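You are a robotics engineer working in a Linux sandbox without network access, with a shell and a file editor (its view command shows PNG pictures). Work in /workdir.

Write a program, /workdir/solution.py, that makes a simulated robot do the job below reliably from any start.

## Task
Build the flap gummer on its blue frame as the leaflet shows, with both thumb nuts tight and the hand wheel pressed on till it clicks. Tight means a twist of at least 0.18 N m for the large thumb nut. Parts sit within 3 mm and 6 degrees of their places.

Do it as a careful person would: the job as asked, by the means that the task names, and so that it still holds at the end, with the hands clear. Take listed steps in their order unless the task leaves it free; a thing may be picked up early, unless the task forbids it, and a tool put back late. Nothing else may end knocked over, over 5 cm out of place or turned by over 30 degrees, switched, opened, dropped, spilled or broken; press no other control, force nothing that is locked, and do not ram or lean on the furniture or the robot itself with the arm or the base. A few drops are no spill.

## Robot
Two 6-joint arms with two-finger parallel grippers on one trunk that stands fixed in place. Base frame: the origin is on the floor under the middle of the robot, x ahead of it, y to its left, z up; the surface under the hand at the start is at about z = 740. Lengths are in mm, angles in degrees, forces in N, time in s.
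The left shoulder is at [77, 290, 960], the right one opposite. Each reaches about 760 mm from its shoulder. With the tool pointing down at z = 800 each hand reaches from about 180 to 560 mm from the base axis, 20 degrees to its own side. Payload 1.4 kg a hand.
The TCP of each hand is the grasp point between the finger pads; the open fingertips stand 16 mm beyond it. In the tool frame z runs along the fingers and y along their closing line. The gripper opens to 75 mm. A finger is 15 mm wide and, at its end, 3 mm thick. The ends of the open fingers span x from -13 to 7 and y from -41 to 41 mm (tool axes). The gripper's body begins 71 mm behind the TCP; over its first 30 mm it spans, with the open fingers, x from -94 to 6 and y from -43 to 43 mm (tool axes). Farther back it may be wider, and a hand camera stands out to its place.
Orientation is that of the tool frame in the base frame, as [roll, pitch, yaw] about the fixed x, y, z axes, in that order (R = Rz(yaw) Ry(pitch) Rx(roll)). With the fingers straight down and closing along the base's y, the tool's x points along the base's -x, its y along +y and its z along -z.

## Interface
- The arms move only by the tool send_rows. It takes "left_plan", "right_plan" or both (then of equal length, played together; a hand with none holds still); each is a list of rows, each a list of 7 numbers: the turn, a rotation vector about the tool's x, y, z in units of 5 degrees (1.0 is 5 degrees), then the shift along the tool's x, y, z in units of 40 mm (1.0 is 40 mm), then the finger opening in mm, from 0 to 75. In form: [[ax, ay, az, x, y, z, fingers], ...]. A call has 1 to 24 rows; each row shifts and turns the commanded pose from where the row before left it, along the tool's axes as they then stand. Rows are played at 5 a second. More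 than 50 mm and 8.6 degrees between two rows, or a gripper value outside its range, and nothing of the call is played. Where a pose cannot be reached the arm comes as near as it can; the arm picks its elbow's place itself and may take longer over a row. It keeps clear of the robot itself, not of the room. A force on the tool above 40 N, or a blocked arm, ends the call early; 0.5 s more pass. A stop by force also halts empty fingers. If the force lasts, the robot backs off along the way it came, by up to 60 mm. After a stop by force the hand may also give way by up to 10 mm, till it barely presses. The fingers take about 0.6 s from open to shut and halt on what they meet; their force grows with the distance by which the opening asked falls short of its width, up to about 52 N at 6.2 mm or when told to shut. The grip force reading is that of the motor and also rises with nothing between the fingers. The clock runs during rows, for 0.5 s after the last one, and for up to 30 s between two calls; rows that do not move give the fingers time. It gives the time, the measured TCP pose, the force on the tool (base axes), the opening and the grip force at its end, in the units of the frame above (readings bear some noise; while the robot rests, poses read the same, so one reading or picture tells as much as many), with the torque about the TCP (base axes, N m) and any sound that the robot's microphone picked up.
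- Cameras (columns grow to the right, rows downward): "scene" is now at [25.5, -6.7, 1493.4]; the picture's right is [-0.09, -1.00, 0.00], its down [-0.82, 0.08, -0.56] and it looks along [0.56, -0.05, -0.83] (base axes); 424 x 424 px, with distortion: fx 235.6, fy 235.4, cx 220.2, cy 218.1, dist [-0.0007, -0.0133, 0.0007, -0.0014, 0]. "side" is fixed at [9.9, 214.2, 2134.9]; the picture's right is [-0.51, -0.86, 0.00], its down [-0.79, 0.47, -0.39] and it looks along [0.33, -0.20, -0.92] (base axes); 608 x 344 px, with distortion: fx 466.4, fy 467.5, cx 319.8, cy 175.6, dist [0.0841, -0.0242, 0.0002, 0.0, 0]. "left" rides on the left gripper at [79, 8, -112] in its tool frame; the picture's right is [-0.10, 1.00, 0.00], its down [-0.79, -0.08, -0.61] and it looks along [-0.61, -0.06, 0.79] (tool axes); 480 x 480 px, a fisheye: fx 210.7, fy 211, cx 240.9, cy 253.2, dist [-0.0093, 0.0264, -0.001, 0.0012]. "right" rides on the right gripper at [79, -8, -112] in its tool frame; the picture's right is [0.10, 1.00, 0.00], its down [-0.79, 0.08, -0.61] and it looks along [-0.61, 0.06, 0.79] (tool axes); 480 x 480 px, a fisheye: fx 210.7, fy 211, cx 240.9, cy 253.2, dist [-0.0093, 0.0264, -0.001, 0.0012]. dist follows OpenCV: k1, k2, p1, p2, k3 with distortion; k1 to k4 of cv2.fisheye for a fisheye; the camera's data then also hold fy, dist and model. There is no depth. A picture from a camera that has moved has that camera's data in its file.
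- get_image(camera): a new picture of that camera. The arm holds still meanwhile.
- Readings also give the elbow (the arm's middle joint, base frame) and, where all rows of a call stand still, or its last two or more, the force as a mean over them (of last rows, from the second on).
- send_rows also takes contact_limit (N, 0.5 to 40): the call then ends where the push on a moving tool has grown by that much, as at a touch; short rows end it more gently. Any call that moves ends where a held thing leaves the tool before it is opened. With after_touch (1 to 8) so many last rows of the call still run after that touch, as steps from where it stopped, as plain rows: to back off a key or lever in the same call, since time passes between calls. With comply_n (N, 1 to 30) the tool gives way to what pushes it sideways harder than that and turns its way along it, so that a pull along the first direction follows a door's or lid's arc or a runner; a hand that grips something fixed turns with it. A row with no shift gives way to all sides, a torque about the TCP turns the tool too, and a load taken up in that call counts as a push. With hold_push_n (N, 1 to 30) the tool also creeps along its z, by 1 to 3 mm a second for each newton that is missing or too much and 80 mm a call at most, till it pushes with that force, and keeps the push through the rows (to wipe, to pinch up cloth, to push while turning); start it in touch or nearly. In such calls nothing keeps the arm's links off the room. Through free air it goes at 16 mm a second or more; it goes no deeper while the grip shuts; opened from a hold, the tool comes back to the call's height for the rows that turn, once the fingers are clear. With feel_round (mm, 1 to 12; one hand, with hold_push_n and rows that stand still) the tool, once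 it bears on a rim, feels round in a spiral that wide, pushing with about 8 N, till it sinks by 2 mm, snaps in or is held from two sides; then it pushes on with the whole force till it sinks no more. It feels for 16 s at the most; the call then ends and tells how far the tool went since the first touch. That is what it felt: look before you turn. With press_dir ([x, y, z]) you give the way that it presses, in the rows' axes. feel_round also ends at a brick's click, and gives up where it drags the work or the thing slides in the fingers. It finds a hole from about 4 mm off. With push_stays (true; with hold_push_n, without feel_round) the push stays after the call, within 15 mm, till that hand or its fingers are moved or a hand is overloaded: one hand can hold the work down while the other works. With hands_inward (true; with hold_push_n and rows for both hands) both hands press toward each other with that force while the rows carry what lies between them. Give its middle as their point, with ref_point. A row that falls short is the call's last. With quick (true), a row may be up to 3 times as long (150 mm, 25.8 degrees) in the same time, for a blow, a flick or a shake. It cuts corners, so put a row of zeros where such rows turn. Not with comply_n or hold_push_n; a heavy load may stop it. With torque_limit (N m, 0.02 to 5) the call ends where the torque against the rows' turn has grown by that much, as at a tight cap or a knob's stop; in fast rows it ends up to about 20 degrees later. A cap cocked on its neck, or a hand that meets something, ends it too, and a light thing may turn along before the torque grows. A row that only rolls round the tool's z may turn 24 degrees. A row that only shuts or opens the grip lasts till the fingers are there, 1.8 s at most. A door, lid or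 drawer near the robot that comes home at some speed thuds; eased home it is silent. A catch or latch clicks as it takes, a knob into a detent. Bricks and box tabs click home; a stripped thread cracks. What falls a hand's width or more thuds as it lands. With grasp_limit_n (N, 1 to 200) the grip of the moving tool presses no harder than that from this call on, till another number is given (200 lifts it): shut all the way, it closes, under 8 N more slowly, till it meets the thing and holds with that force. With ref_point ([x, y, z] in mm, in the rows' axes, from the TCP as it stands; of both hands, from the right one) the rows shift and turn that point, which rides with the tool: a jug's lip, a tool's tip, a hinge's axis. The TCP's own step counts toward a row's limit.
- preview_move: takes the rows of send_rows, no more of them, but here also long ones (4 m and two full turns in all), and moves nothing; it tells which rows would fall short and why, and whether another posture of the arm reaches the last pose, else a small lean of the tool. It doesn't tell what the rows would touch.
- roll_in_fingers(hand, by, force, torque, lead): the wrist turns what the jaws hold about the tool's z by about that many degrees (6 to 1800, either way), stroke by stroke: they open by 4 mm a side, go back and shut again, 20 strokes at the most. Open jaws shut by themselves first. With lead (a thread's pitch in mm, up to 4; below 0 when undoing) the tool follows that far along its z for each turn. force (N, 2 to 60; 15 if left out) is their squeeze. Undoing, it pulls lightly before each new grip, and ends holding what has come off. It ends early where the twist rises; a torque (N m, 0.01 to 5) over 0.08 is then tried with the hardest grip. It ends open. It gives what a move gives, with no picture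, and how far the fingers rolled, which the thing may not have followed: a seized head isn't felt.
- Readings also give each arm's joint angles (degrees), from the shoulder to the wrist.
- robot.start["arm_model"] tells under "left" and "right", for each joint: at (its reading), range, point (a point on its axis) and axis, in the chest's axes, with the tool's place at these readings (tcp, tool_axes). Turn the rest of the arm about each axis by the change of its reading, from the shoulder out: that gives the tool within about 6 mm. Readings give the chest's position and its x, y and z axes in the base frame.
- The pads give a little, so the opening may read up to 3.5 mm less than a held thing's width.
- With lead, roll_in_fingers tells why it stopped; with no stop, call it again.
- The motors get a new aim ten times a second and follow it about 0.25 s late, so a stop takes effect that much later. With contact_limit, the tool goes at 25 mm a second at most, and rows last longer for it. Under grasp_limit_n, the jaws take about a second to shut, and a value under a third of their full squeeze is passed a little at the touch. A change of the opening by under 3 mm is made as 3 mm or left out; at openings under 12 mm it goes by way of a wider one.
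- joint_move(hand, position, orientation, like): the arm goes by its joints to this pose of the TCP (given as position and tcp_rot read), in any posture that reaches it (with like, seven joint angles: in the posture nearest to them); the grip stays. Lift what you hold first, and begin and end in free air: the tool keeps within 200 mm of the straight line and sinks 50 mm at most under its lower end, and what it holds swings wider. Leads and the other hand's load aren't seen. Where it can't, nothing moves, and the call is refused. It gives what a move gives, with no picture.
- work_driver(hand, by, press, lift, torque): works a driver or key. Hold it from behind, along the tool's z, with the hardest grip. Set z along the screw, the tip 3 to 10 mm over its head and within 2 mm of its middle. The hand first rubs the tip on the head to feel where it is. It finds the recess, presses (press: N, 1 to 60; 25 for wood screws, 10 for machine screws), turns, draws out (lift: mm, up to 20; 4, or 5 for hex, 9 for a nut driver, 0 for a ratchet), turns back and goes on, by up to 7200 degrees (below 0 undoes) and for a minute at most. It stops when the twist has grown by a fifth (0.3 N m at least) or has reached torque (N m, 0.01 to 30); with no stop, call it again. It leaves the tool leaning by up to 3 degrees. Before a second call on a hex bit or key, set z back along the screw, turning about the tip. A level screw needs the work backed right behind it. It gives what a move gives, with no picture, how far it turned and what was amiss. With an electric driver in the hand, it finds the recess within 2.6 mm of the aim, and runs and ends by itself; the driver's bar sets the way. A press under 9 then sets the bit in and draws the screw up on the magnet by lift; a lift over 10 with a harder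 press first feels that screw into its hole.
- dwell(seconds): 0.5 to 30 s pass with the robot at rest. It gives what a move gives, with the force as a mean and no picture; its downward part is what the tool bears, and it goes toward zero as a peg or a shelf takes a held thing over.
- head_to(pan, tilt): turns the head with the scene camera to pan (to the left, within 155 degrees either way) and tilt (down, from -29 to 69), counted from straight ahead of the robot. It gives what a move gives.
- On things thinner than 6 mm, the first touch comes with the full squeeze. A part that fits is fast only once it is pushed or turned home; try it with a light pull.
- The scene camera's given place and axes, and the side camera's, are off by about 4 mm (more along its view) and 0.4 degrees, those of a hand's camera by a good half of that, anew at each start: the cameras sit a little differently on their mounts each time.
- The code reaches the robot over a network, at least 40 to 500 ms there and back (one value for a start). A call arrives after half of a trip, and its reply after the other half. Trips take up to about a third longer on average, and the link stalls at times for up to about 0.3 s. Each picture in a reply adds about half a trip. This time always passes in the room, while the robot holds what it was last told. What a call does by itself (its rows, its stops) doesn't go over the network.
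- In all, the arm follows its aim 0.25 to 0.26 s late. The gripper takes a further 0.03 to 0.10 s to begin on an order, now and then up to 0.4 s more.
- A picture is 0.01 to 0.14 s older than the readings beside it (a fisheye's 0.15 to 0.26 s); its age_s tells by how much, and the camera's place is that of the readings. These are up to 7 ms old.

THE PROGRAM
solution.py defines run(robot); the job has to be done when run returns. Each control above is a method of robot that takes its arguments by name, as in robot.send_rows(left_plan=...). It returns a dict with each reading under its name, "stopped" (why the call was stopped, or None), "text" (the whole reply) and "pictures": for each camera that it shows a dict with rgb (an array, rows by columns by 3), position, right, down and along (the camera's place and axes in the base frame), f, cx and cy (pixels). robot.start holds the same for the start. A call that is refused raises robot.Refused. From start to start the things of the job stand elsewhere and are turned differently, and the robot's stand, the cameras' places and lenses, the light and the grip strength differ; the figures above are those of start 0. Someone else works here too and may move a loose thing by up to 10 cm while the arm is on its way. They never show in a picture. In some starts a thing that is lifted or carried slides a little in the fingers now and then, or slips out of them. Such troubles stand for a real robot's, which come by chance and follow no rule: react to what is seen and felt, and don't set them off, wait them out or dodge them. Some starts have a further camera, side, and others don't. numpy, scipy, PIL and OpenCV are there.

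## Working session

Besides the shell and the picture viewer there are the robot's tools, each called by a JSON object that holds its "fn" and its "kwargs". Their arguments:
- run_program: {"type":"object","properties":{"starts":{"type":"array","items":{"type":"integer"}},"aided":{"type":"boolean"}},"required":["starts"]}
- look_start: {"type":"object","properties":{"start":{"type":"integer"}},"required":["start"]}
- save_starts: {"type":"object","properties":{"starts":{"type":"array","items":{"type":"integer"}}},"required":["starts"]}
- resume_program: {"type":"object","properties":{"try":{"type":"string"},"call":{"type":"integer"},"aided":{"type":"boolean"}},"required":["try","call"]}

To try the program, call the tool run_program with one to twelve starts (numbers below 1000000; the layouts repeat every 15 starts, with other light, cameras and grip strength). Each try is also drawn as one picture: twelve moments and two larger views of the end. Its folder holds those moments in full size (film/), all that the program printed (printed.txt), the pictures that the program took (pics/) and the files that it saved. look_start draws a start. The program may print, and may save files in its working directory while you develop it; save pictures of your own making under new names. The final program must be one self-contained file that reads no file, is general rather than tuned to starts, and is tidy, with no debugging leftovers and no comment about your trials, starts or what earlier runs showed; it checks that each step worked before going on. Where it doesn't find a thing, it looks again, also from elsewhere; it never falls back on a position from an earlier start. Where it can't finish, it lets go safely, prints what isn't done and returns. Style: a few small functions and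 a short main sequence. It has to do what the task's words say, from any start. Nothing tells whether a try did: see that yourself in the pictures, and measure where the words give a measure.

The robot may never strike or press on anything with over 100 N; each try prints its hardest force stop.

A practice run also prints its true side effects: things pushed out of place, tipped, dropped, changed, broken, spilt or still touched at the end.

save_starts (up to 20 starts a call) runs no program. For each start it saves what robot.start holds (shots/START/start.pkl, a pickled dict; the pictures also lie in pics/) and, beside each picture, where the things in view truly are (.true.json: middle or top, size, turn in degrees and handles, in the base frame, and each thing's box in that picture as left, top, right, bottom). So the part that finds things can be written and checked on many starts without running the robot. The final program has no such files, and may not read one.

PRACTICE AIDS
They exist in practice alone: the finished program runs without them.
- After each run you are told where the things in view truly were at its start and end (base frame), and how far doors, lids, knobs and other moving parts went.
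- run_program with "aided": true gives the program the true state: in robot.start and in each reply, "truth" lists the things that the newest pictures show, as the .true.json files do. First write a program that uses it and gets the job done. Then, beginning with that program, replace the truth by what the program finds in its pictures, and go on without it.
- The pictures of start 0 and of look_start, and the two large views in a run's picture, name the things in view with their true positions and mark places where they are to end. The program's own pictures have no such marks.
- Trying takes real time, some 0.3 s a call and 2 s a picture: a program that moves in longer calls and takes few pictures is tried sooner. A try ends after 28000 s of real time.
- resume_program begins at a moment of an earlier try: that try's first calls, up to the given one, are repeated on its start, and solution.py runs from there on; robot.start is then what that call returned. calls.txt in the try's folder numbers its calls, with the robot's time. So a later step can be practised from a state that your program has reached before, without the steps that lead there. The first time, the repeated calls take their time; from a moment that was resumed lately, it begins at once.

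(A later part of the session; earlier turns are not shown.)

```bash
cd /workdir && ls && ls src dev runs data && wc -l src/*.py
```

```text
__pycache__
data
dev
pics
py
runs
shots
solution.py
src
start0
v
data:
ck
frame3.pkl
long1.pkl
patched15.pkl
patched16.pkl
patched17.pkl
patched19.pkl
patched20.pkl
patched24.pkl
patched29.pkl
pinned15.pkl
pinned17.pkl
pinned19.pkl
scene1.pkl
truecal15.pkl
truecal16.pkl
truecal17.pkl
truecal19.pkl
truecal20.pkl
truecal22.pkl
truecal24.pkl
truecal26.pkl
truecal27.pkl
truecal29.pkl
world15.pkl
world16.pkl
world17.pkl
world19.pkl
world20.pkl
world22.pkl
world24.pkl
world26.pkl
world27.pkl
world29.pkl

dev:
S.py
__pycache__
arm.py
base.py
e1.py
e2.py
e3.py
e4.py
lay.py
m_frame.py
m_frame2.py
m_grip.py
m_grip2.py
m_kin.py
m_long.py
m_long2.py
m_scene.py
m_scene2.py
m_scene3.py
mk.sh
mkworld.py
mtools.py
off.py
t_plan.py
t_survey.py
t_truecal.py
t_truecal2.py
t_truecal3.py
tools.py
vis.py
vis0.py
x1.py
x2.py
x3.py
xlib.py
xrun.py

runs:
002_start2
003_start9
004_start3
005_start8
005_start9
006_start12
006_start8
007_start15
007_start16
007_start17
007_start19
007_start20
007_start22
007_start24
007_start26
007_start27
007_start29
009_start15
009_start16
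009_start19
009_start24
009_start29
010_start15
010_start16
010_start19
010_start29
011_start24

src:
a_geometry.py
b_shapes.py
b_things.py
c_vision.py
d_arm.py
e_finding.py
f_planning.py
g_handling.py
   80 src/a_geometry.py
  149 src/b_shapes.py
   70 src/b_things.py
  183 src/c_vision.py
  182 src/d_arm.py
  147 src/e_finding.py
  102 src/f_planning.py
  198 src/g_handling.py
 1111 total
```

```bash
cd /workdir && cat src/a_geometry.py src/b_shapes.py src/b_things.py
```

```text
"""Builds the flap gummer with two soft arms, guided by the hand cameras. Lengths in mm, angles in degrees."""
import collections
import functools
import itertools

import cv2
import numpy as np
from scipy.optimize import least_squares
from scipy.spatial import cKDTree
from scipy.spatial.transform import Rotation

BENCH = 740.0
DOWN = np.diag([-1.0, 1, -1])
UP = np.array([0.0, 0, 1])


class Trouble(Exception):
    """A step did not work out."""


# ---------------------------------------------------------------- geometry

def turn(vector):
    return Rotation.from_rotvec(np.array(vector, float), degrees=True).as_matrix()


def rotvec(rotation):
    return Rotation.from_matrix(rotation[..., :3, :3]).as_rotvec(degrees=True)


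def about(axis, angle):
    return turn(np.multiply.outer(angle, np.eye(3)["xyz".index(axis)]))


def pose(rotation=np.eye(3), place=(0, 0, 0)):
    out = np.zeros(np.broadcast_shapes(np.shape(rotation)[:-2], np.shape(place)[:-1]) + (4, 4))
    out[..., :3, :3], out[..., :3, 3], out[..., 3, 3] = rotation, place, 1
    return out


def shift(x=0, y=0, z=0):
    return pose(place=(x, y, z))


def on_bench(x, y, yaw):
    return pose(about("z", yaw), np.stack(np.broadcast_arrays(x, y, BENCH), -1))


def nudge(six):
    """The pose for a rotation vector and a shift."""
    return pose(turn(six[:3]), six[3:])


def difference(a, b):
    """The rotation vector and shift, in a's axes, that lead from a to b."""
    step = inv(a) @ b
    return np.concatenate([rotvec(step), step[..., :3, 3]], -1)


def carry(where, points):
    return np.asarray(points) @ np.swapaxes(where[..., :3, :3], -1, -2) + where[..., None, :3, 3]


def unit(vector):
    return vector / (norm(vector)[..., None] + 1e-12)


def norm(vector):
    return np.linalg.norm(vector, axis=-1)


def line(a, b, step=12.0):
    """Poses on the straight way from a to b, without a."""
    six = difference(a, b)
    count = int(max(norm(six[3:]) / step, norm(six[:3]) / 4)) + 1
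    return [a @ nudge(six * (i + 1) / count) for i in range(count)]


inv = np.linalg.inv


# ---------------------------------------------------------------- shapes

# Red against blue, green against purple, and lightness, all relative to the bench; nan stands for any.
ANY = np.nan
COLOURS = dict(bench=(0, 0, 0), blue=(-.55, -.05, ANY), bronze=(.95, -.1, ANY), brass=(.8, .15, ANY),
               red=(.75, -.4, ANY), orange=(1, -.28, ANY), yellow=(1.1, .25, ANY), wood=(.55, -.08, ANY),
               cream=(.1, 0, 1), steel=(0, 0, ANY), black=(0, 0, -1), hole=(ANY, ANY, -2), finger=(0, 0, -1))
TINTS = np.array(list(COLOURS.values()), float)
FINGER = list(COLOURS).index("finger")


class Solid:
    """A convex solid between two rings of corners."""

    def __init__(self, lower, upper, colour, bevel=0.0):
        count = len(lower)
        self.colour, self.bevel = list(COLOURS).index(colour), bevel
        self.corners = c = np.vstack([lower, upper]).astype(float)
        i = np.arange(count)
        j = (i + 1) % count
        lids = [np.cross(c[k + 1] - c[k], c[k + count // 2 + 1] - c[k]) for k in (0, count)]
        normals, anchors = unit(np.vstack([np.cross(c[j] - c[i], c[i + count] - c[i]), *lids])), c[np.r_[i, 0, count]]
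        self.normals = normals * np.sign(((anchors - c.mean(0)) * normals).sum(1))[:, None]
        self.offsets = (self.normals * anchors).sum(1)
        self.faces = [*c[np.c_[i, j, j + count, i + count]], c[:count], c[count:]]
        self.edges = c[np.c_[np.r_[i, i + count, i], np.r_[j, j + count, i + count]]]
        self.sides = self.normals[np.c_[np.r_[i, i, i], np.r_[0 * i + count, 0 * i + count + 1, (i - 1) % count]]]


class Shape:
    """Some solids, with points along their edges."""

    def __init__(self, *solids, step=2.0):
        self.solids = solids
        self.normals, self.offsets, self.corners, edges, sides = (
            np.concatenate([getattr(solid, name) for solid in solids])
            for name in ("normals", "offsets", "corners", "edges", "sides"))
        self.low, self.high = self.corners.min(0), self.corners.max(0)
        self.middle, self.radius = (self.low + self.high) / 2, norm(self.high - self.low) / 2
        self.first = np.cumsum([0] + [len(solid.offsets) for solid in solids[:-1]])
        along = edges[:, 1] - edges[:, 0]
        counts = np.ceil(norm(along) / step).astype(int) * (norm(along) > .5)
        edge = np.repeat(np.arange(len(edges)), counts)
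        share = np.concatenate([(np.arange(count) + .5) / count for count in counts if count])
        self.points = edges[edge, 0] + share[:, None] * along[edge]
        self.tangents, self.sides = unit(along[edge]), sides[edge]
        self.bevels = np.concatenate([[solid.bevel] * len(solid.edges) for solid in solids])[edge]

    def outline(self, eye):
        """Points, directions and bevels of the edges that would show from eye if nothing hid them."""
        facing = np.einsum("ijk,ik->ij", self.sides, eye - self.points) > 0
        rim, both, flat = facing[:, 0] ^ facing[:, 1], self.sides.sum(1), self.sides.prod(1).sum(1)
        outward = unit(np.cross(self.tangents, eye - self.points))
        outward = np.where(rim[:, None], outward * np.sign((outward * both).sum(1))[:, None], unit(both))
        points = self.points + self.bevels[:, None] * (outward - both / (1 + flat)[:, None])
        shown = rim | (facing.all(1) & (flat < .8))
        return points[shown], self.tangents[shown], self.bevels[shown]


def span(size):
    return (-size, size) if np.isscalar(size) else size


def prism(x, outline, colour, bevel=0.0):
    return Solid(*[[(end, y, z) for y, z in outline] for end in span(x)], colour, bevel)


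def box(x, y, z, colour, bevel=0.0):
    y, z = span(y), span(z)
    return prism(x, [(y[0], z[0]), (y[1], z[0]), (y[1], z[1]), (y[0], z[1])], colour, bevel)


def circle(radius):
    count = 12 if radius < 5 else 24
    angles = np.arange(count) * 2 * np.pi / count
    return np.c_[np.cos(angles), np.sin(angles)] * radius * 2 / (1 + np.cos(np.pi / count))


def peg(x, y, z, radius, colour):
    return Solid(*[[(x + u, y + v, end) for u, v in circle(radius)] for end in z], colour)


def hole(x, y, z, radius):
    return peg(x, y, (z - .3, z + .1), radius, "hole")


def axle(x, radius, colour="steel"):
    return prism(x, circle(radius), colour)


def frame_end(s):
    """Posts, lugs, pins and stud at one end of the frame: x runs along the rollers, y from the label to the back."""
    x, base, top = (s * 83.4, s * 96.7), 21.8, 108
    outlines = ([(-14.5, base), (5.3, base), (5.3, 105), (2.3, top), (-14.5, top)],
                [(25.5, base), (45.3, base), (45.3, top), (28.5, top), (25.5, 105)],
                [(45.3, base), (48.8, base), (48.8, 58), (45.3, 61)],
                [(57.8, base), (67.3, base), (67.3, 60), (60.8, 60), (57.8, 57)])
    blocks = ((x, (5.3, 25.5), 45), (x, (48.8, 57.8), 48.5), ((s * 59.2, s * 72.5), (-61, -15.9), 64),
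              ((s * 42.4, s * 58), (-13.6, -10.8), 26), ((s * 42.4, s * 58), (41.5, 45.2), 26),
              ((s * 77.1, s * 80.6), (.3, 30), 26))
    pins = ((90, 35.4, (top, 136.5), 2.9), (90, -4.6, (top, 120), 2.5),
            (66, -51.1, (64, 83.6), 2.5), (66, -23.1, (64, 83.6), 2.5))
    return ([prism(x, outline, "blue") for outline in outlines]
            + [box(u, v, (base, height), "blue") for u, v, height in blocks]
            + [peg(s * u, v, z, radius, "steel") for u, v, z, radius in pins])


def finger(s, gap, more=0.0, colour="finger"):
    """One finger in the tool's axes, grown by more."""
    rings = [[(x, s * (gap / 2 + y), z) for x, y in ((back - more, -more), (5.5 + more, -more),
                                                     (5.5 + more, thick + more), (back - more, thick + more))]
             for z, back, thick in ((16 + more, -5, 3), (-10, -26, 9), (-35, -45, 20), (-52, -83, 28), (-64, -90, 28))]
    return [Solid(a, b, colour) for a, b in zip(rings, rings[1:])]


@functools.lru_cache
def finger_points(gap):
    return Shape(*finger(-1, gap), *finger(1, gap), step=7).points


BOTH = (-1, 1)
PALM = [box((-90, 3), 44, (-90, -68), "finger"), peg(-44, 0, (-250, -90), 30, "finger")]
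HOUSING = Shape(*PALM, box((-45, -12), 22, (-90, -68), "finger"), box((70, 101), 22, (-137, -107), "finger"),
                box((3, 70), 15, (-140, -120), "finger"), step=16).points
SHAPES = {
    "frame": Shape(box(105, (-69.5, 71.2), (0, 21.8), "blue", 2.4), *frame_end(-1), *frame_end(1), step=2.5),
    "block": Shape(box(10.3, 5.4, (0, 4), "bronze"),
                   *[prism(10.3, [(s * 5.4, 0), (s * 9.6, 0), (s * 9.6, 30.6), (s * 7, 30.6), (s * 5.4, 29)], "bronze")
                     for s in BOTH],
                   *[box((t * 7.6, t * 10.3), (s * 9.6, s * 13.3), (0, 30.6), "bronze") for s in BOTH for t in BOTH]),
    "trough": Shape(box(74.5, 23.5, (0, 1.5), "steel"), *[box(75.8, (s * 23.5, s * 25), (0, 22.8), "steel") for s in BOTH],
                    *[box((s * 74.3, s * 75.8), 23.5, (0, 22.8), "steel") for s in BOTH]),
    "brass roller": Shape(axle(69, 17, "brass"), axle(78.2, 7.6), axle(102.8, 4.9), axle((102, 106), 7.3),
                          axle((106, 119), 3.7)),
    "red roller": Shape(axle(69, 13.9, "red"), axle(78.2, 7.6), axle(102.8, 4.9)),
    "wiper": Shape(box(100, 4.1, (0, 22), "steel"), box(81.5, (-20.6, -4.1), (5, 6.6), "yellow")),
    "cap": Shape(box(11, 28.9, (0, 8.4), "steel"), hole(0, -20, 8.4, 3.35), hole(0, 20, 8.4, 3.35)),
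    "buffer": Shape(peg(0, 0, (0, 9.3), 9, "black"), hole(0, 0, 9.3, 3.3)),
    "nut": Shape(peg(0, 0, (0, 12.1), 12.5, "brass"), hole(0, 0, 12.1, 2.95)),
    "wheel": Shape(peg(0, 0, (15, 23), 27, "black"), peg(0, 0, (0, 15), 9, "black"), peg(0, 0, (22, 23.2), 6, "brass")),
    "table": Shape(box(79.9, 28, (0, 5.8), "cream"), *[hole(s * 66, t * 14, 5.8, 3.4) for s in BOTH for t in BOTH]),
    "fence": Shape(box(7, 25.8, (0, 15.6), "orange"), hole(0, -14, 15.6, 3.4), hole(0, 14, 15.6, 3.4)),
    "rest": Shape(box(80, 28, (0, 14), "wood")),
    "rack": Shape(box(100, 74.5, (0, 3.6), "wood"),
                  *[box((s * 83.5, s * 93.5), (y + t * 5, y + t * 15), (3.6, 29), "wood")
                    for s in BOTH for t in BOTH for y in (-40, 40)]),
}



# ---------------------------------------------------------------- the kit

# count: how many there are. rest: the height of the shape's origin when it lies ready. level, colour: where in the
# shape it is sought, and what shows there. period: the turn after which it looks the same (0: round). weight: in N.
# grips: the axis that the fingers close along, the width there, the height of the pads, the lowest level for the
# fingertips, and how far off the middle they may be. gates: the heights in the frame at which it enters a fit.
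Kind = collections.namedtuple("Kind", "count rest level colour period weight grips gates", defaults=(0, (), ()))
KINDS = {
    "frame": Kind(1, 0, 21.8, "blue", 360),
    "rack": Kind(1, 0, 3.6, "wood", 180),
    "block": Kind(4, 0, 15, "bronze", 180, .8, [("x", 20.6, 24, 1, 0), ("y", 26.6, 24, 1, 0)], [106]),
    "trough": Kind(1, 0, 22.8, "steel", 180, 1, [("y", 50, 14, 6, 60)], [110, 26]),
    "brass roller": Kind(1, 25, 0, "brass", 360, 5, [("y", 34, -2, -12, 20)], [114, 83]),
    "wiper": Kind(1, 0, 6.6, "yellow", 360, 2, [("y", 8.2, 15, 9, 40)], [103, 59]),
    "red roller": Kind(1, 25, 0, "red", 180, 2, [("y", 27.8, -1, -12, 40)], [114]),
    "cap": Kind(2, 0, 8.4, "steel", 180, .6, [("x", 22, 4, 0, 18), ("y", 57.8, 4, 0, 0)], [137]),
    "buffer": Kind(2, 0, 9.3, "black", 0, 0, [("y", 18, 4, .5, 0)], [137]),
    "nut": Kind(2, 0, 12.1, "brass", 0, .4, [("y", 25, 6, 2, 0)], [137]),
    "wheel": Kind(1, 0, 23, "black", 0, .5, [("y", 54, 19, 2, 0)]),
    "table": Kind(1, 14, 5.8, "cream", 180, .7, [("y", 56, 3, -2, 60)], [84]),
    "fence": Kind(2, 0, 15.6, "orange", 180, .2, [("x", 14, 9, 2, 16), ("y", 51.6, 9, 2, 0)], [84]),
}
# The leaflet's steps: each part with its seat in the frame's axes.
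STEPS = [
    *[("block", shift(s * 90, 15.4, 45)) for s in BOTH],
    ("trough", shift(0, 15.4, 21.8)),
    ("brass roller", shift(0, 15.4, 54.2)),
    ("wiper", shift(0, 53.3, 48.5)),
    *[("block", shift(s * 90, 15.4, 76)) for s in BOTH],
    ("red roller", shift(0, 15.4, 85.2)),
    *[("cap", shift(s * 90, 15.4, 108)) for s in BOTH],
    *[("buffer", shift(s * 90, 35.4, 116.4)) for s in BOTH],
    *[("nut", shift(s * 90, 35.4, 125.7)) for s in BOTH],
    ("wheel", pose(about("y", 90), (106, 15.4, 54.2))),
    ("table", shift(0, -37.1, 64)),
    *[("fence", shift(s * 66, -37.1, 69.8)) for s in BOTH],
]


class Thing:
    """A thing on the bench, or one that rides on a hand or on the frame."""

    def __init__(self, kind, where):
        self.kind, self.shape, self.on, self.local = kind, SHAPES[kind], None, where

    @property
    def pose(self):
        return self.on.pose @ self.local if self.on else self.local

    @property
    def place(self):
        return self.pose[:3, 3]

    def put(self, where, on=None):
        self.on, self.local = on, inv(on.pose) @ where if on else where


def symmetries(kind):
    """The turns that leave a part as it was."""
    period = KINDS[kind].period or 15
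    rolls = np.arange(0, 360, 15) if "roller" in kind else [0]
    return pose(about("z", np.arange(0, 360, period))[:, None] @ about("x", rolls)).reshape(-1, 4, 4)


def alike(kind, where, wanted):
    """Of the poses that are as good as where, the one that is turned most like wanted."""
    poses = where @ symmetries(kind)
    return poses[(poses * wanted)[:, :3, :3].sum((1, 2)).argmax()]
```

```bash
cd /workdir && cat src/d_arm.py
```

```text
# ---------------------------------------------------------------- arms

LOWEST = np.array([-145, -88, -72, -178, -80, -118.0])
HIGHEST = np.array([145, 118, 85, -2, 80, 118.0])
UPPER_ARM, FOREARM, WRIST, TOOL = np.array([(0, 0, 264), (245, 0, 60), (0, 0, -74), (-44, 0, -166.3)])
# For each joint: its stiffness in N mm a degree, the middle and half the width of the band of aims in which friction
# holds it, and by how much it scatters in a small step.
STIFFNESS = np.array([1750, 1900, 1900, 235, 235, 160])
SAG, SLACK = np.array([0, -.3, -.15, 0, 0, 0]), np.array([.33, 1.5, .85, 1.1, 1.1, .8])
SCATTER = np.array([.07, .25, .25, .14, .1, .12])


def links(side, joints):
    """The poses of elbow, wrist and tool for the joint angles of the left (side 1) or right (-1) arm."""
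    swing, shoulder, elbow, pitch, roll, spin = np.moveaxis(joints, -1, 0)
    elbow = (shift(60, 300 * side, 960) @ pose(about("z", swing)) @ pose(about("y", shoulder), (20, 0, 0))
             @ pose(about("y", elbow), UPPER_ARM))
    wrist = elbow @ pose(about("y", pitch), FOREARM)
    return elbow, wrist, wrist @ pose(about("x", roll) @ about("z", spin), WRIST) @ pose(DOWN, TOOL)


def inverse(side, tool):
    """The joint angles for one or many poses of the tool; out of reach, the elbow's goes beyond its range."""
    rotation = tool[..., :3, :3] @ DOWN
    x, y, z = np.moveaxis(tool[..., :3, 3] - rotation @ TOOL - [60, 300 * side, 960], -1, 0)
    swing = np.arctan2(y, x)
    cos, sin = np.cos(swing)[..., None], np.sin(swing)[..., None]
    ahead, aside = cos * rotation[..., 0, :] + sin * rotation[..., 1, :], cos * rotation[..., 1, :] - sin * rotation[..., 0, :]
    pitch = np.arctan2(ahead[..., 2], rotation[..., 2, 2])
    x, z, upper, fore = np.hypot(x, y) - 20 + 74 * np.sin(pitch), z + 74 * np.cos(pitch), norm(UPPER_ARM), norm(FOREARM)
    bend = np.arccos(np.clip((x * x + z * z - upper ** 2 - fore ** 2) / (2 * upper * fore), -1, 1))
    shoulder = np.arctan2(x, z) - np.arctan2(fore * np.sin(bend), upper + fore * np.cos(bend))
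    elbow = bend - np.arctan2(FOREARM[0], FOREARM[2])
    return np.degrees(np.stack([swing, shoulder, elbow, pitch - shoulder - elbow, -np.arcsin(aside[..., 2].clip(-1, 1)),
                                np.arctan2(aside[..., 0], aside[..., 1])], -1))


class Hand:
    """One arm with its gripper and camera. It is steered by its joint angles, which are soft and stick."""

    def __init__(self, robot, name):
        self.robot, self.name, self.side = robot, name, 1 if name == "left" else -1
        self.shoulder = np.array([60, 300 * self.side, 960])
        self.offsets, self.force, self.opening, self.held = np.zeros(6), np.zeros(3), 75.0, None
        self.read(robot.start)
        self.aim = self.joints
        camera = robot.start["pictures"][name]
        axes = turn(rotvec(np.transpose([camera["right"], camera["down"], camera["along"]])))
        self.mount = inv(self.pose) @ pose(axes, camera["position"])

    def read(self, reply):
        name, side = self.name, self.side
        rough = np.delete(reply[name + "_joint angles"], 2) * [-side, 1, 1, 1, side, side] - [0, 0, 90, 90, 90 * side, 0]
        rotation = Rotation.from_euler("xyz", reply[name + "_tcp_rot"], degrees=True).as_matrix()
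        self.joints = np.clip(inverse(side, pose(rotation, reply[name + "_position"])), rough - .1, rough + .1)
        self.gap, self.reply = reply[name + "_width"], reply

    def tool_at(self, joints):
        return links(self.side, joints + self.offsets)[2]

    @property
    def pose(self):
        return self.tool_at(self.joints)

    def joints_for(self, tool):
        return inverse(self.side, tool) - self.offsets

    def margin(self, tool):
        """How far the joints stay from the ends of their ranges at these poses; the elbow's counts less."""
        joints = self.joints_for(tool)
        return (np.minimum(joints - LOWEST, HIGHEST - joints) * [1, 1, .5, 1, 1, 1]).min(-1)

    def nearest(self, tool):
        """The joint angles for a pose, which is leant outward as far as the reach demands."""
        axis = unit(np.cross(tool[:3, 3] - self.shoulder, UP))
        leant = pose(turn(np.outer(np.arange(0, 60, .5), axis)) @ tool[:3, :3], tool[:3, 3])
        return np.clip(self.joints_for(leant[np.minimum(self.margin(leant), 1.5).argmax()]), LOWEST, HIGHEST)

    def hull(self, joints, gap):
        """Points on fingers, gripper and forearm."""
        elbow, wrist, tool = links(self.side, joints + self.offsets)
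        under = [(x, y, z) for x, z in ((40, -35), (100, 15), (160, 25), (220, 20)) for y in (-25, 25)]
        motors = [(x, y, z) for x in (-95, -30, 35) for y in (-30, 30) for z in (-105, -30)]
        gripper = np.vstack([finger_points(round(gap)), HOUSING])
        return np.concatenate([carry(tool, gripper), carry(elbow, under), carry(wrist, motors)], -2)

    def slopes(self, joints, place):
        """How the tool turns, and how a place on it shifts, for a degree of each joint."""
        tools = self.tool_at(joints + np.eye(7, 6, -1) / 100)
        marks = tools @ inv(tools[0]) @ shift(*place)
        return difference(marks[0], marks[1:]) * 100

    def look(self):
        return View(self.robot.get_image(camera=self.name)["pictures"][self.name], self)

    def jump(self, joints):
        """Goes by the joints; afterwards the aim is known for certain."""
        goal = links(self.side, joints)[2]
        angles = Rotation.from_matrix(goal[:3, :3]).as_euler("xyz", degrees=True)
        self.read(self.robot.joint_move(hand=self.name, position=goal[:3, 3].tolist(), orientation=angles.tolist()))
        self.aim = joints

    def rows(self, aims):
        """The rows that lead the aim through these joint angles."""
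        rows = []
        for aim in np.clip(aims, LOWEST, HIGHEST):
            for count in itertools.count(1):
                poses = links(self.side, np.linspace(self.aim, aim, count + 1))[2]
                steps = difference(poses[:-1], poses[1:])
                if norm(steps[:, :3]).max() < 8.4 and norm(steps[:, 3:]).max() < 48:
                    break
            rows += [[*step.tolist(), float(self.opening)] for step in steps / [5, 5, 5, 40, 40, 40]]
            self.aim = aim
        return rows

    def play(self, aims):
        rows = self.rows(aims)
        for first in range(0, len(rows), 24):
            self.read(self.robot.send_rows(**{self.name + "_plan": rows[first:first + 24]}))
            if self.reply["stopped"] or "out of reach" in self.reply["text"]:
                reason = self.reply["stopped"] or "out of reach"
                self.jump(self.joints)
                raise Trouble(f"the {self.name} arm was stopped: {reason}")

    def bias(self, joints):
        """By how much the aim has to lead the joints to bear the arm, what it holds and the force it is to give."""
        tool = self.tool_at(joints)
        force = self.force + (UP * KINDS[self.held.kind].weight if self.held else 0)
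        place = (tool @ self.held.local if self.held else tool)[:3, 3]
        return SAG + self.slopes(joints, place)[:, 3:] @ force / STIFFNESS

    def follow(self, path):
        """Drags the joints through these angles, then lets them rest in the middle of their friction."""
        aims, stuck, lead = [], self.joints, np.zeros(6)
        for goal in path:
            moving = np.abs(goal - stuck) > .08
            lead, stuck = np.where(moving, np.sign(goal - stuck) * SLACK, lead), np.where(moving, goal, stuck)
            aims.append(stuck + lead + self.bias(stuck))
        self.play([*aims, aims[-1], aims[-1], aims[-1] - lead])

    def glide(self, path, pace=1.0):
        """Follows a path of joint angles with a soft start and stop; pace 1 is about 170 mm a second."""
        path = np.vstack([self.joints, *path])
        tools = self.tool_at(path)
        steps = difference(tools[:-1], tools[1:])
        gone = np.cumsum([0, *np.maximum(norm(steps[:, :3]) / 6.5, norm(steps[:, 3:]) / 34) + 1e-6]) / pace
        count = int(gone[-1] + min(4, 1 + 2 * gone[-1]))
        speeds = np.minimum(np.minimum(np.arange(count), np.arange(count)[::-1]) + .7, 3.5)
        self.follow(np.transpose([np.interp(np.cumsum(speeds) / speeds.sum() * gone[-1], gone, axis) for axis in path.T]))

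    def way(self, start, goal):
        return [self.nearest(tool) for tool in line(start, goal)]

    def move(self, goal, pace=1.0):
        self.glide(self.way(self.pose, goal), pace)

    def grip(self, opening):
        rows, self.opening = 3 + int(abs(opening - self.gap) / 25), opening
        self.play([self.joints + self.bias(self.joints)] * rows)

    def settle(self, goal, place, spread, dip=False, tries=6):
        """Brings the tool to a pose with as few joints as will do. spread: the turns and the shifts at a place
        that are tolerable. With dip the shoulder stays, so that the goal is reached later by that joint alone."""
        for _ in range(tries):
            here = carry(self.pose @ inv(goal), place)[0]
            error = np.r_[rotvec(goal @ inv(self.pose)), place - here] / spread
            slopes, choices = self.slopes(self.joints, here) / spread, []
            for moved in itertools.product((0, 1), (1,) if dip else (0, 1), *[(0, 1)] * 4):
                step = np.linalg.lstsq(slopes.T * moved, error, rcond=None)[0]
                noise = SCATTER * norm(slopes) * moved * [1, not dip, 1, 1, 1, 1]
                choices.append((norm(error - step @ slopes) ** 2 + noise @ noise + .2 * sum(moved), step))
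            step = min(choices, key=lambda choice: choice[0])[1] * [1, not dip, 1, 1, 1, 1]
            if np.abs(step).max() < .08 or choices[0][0] < 1.2:
                return
            self.follow([self.joints + step + np.sign(step.round(3)) * .05])

    def dip(self, place, depth):
        """Lowers a place on the tool by the shoulder alone, which keeps the other joints' errors out of it."""
        angle = -depth / self.slopes(self.joints, place)[1, 5]
        self.glide([self.joints + np.eye(6)[1] * angle], .1)
```

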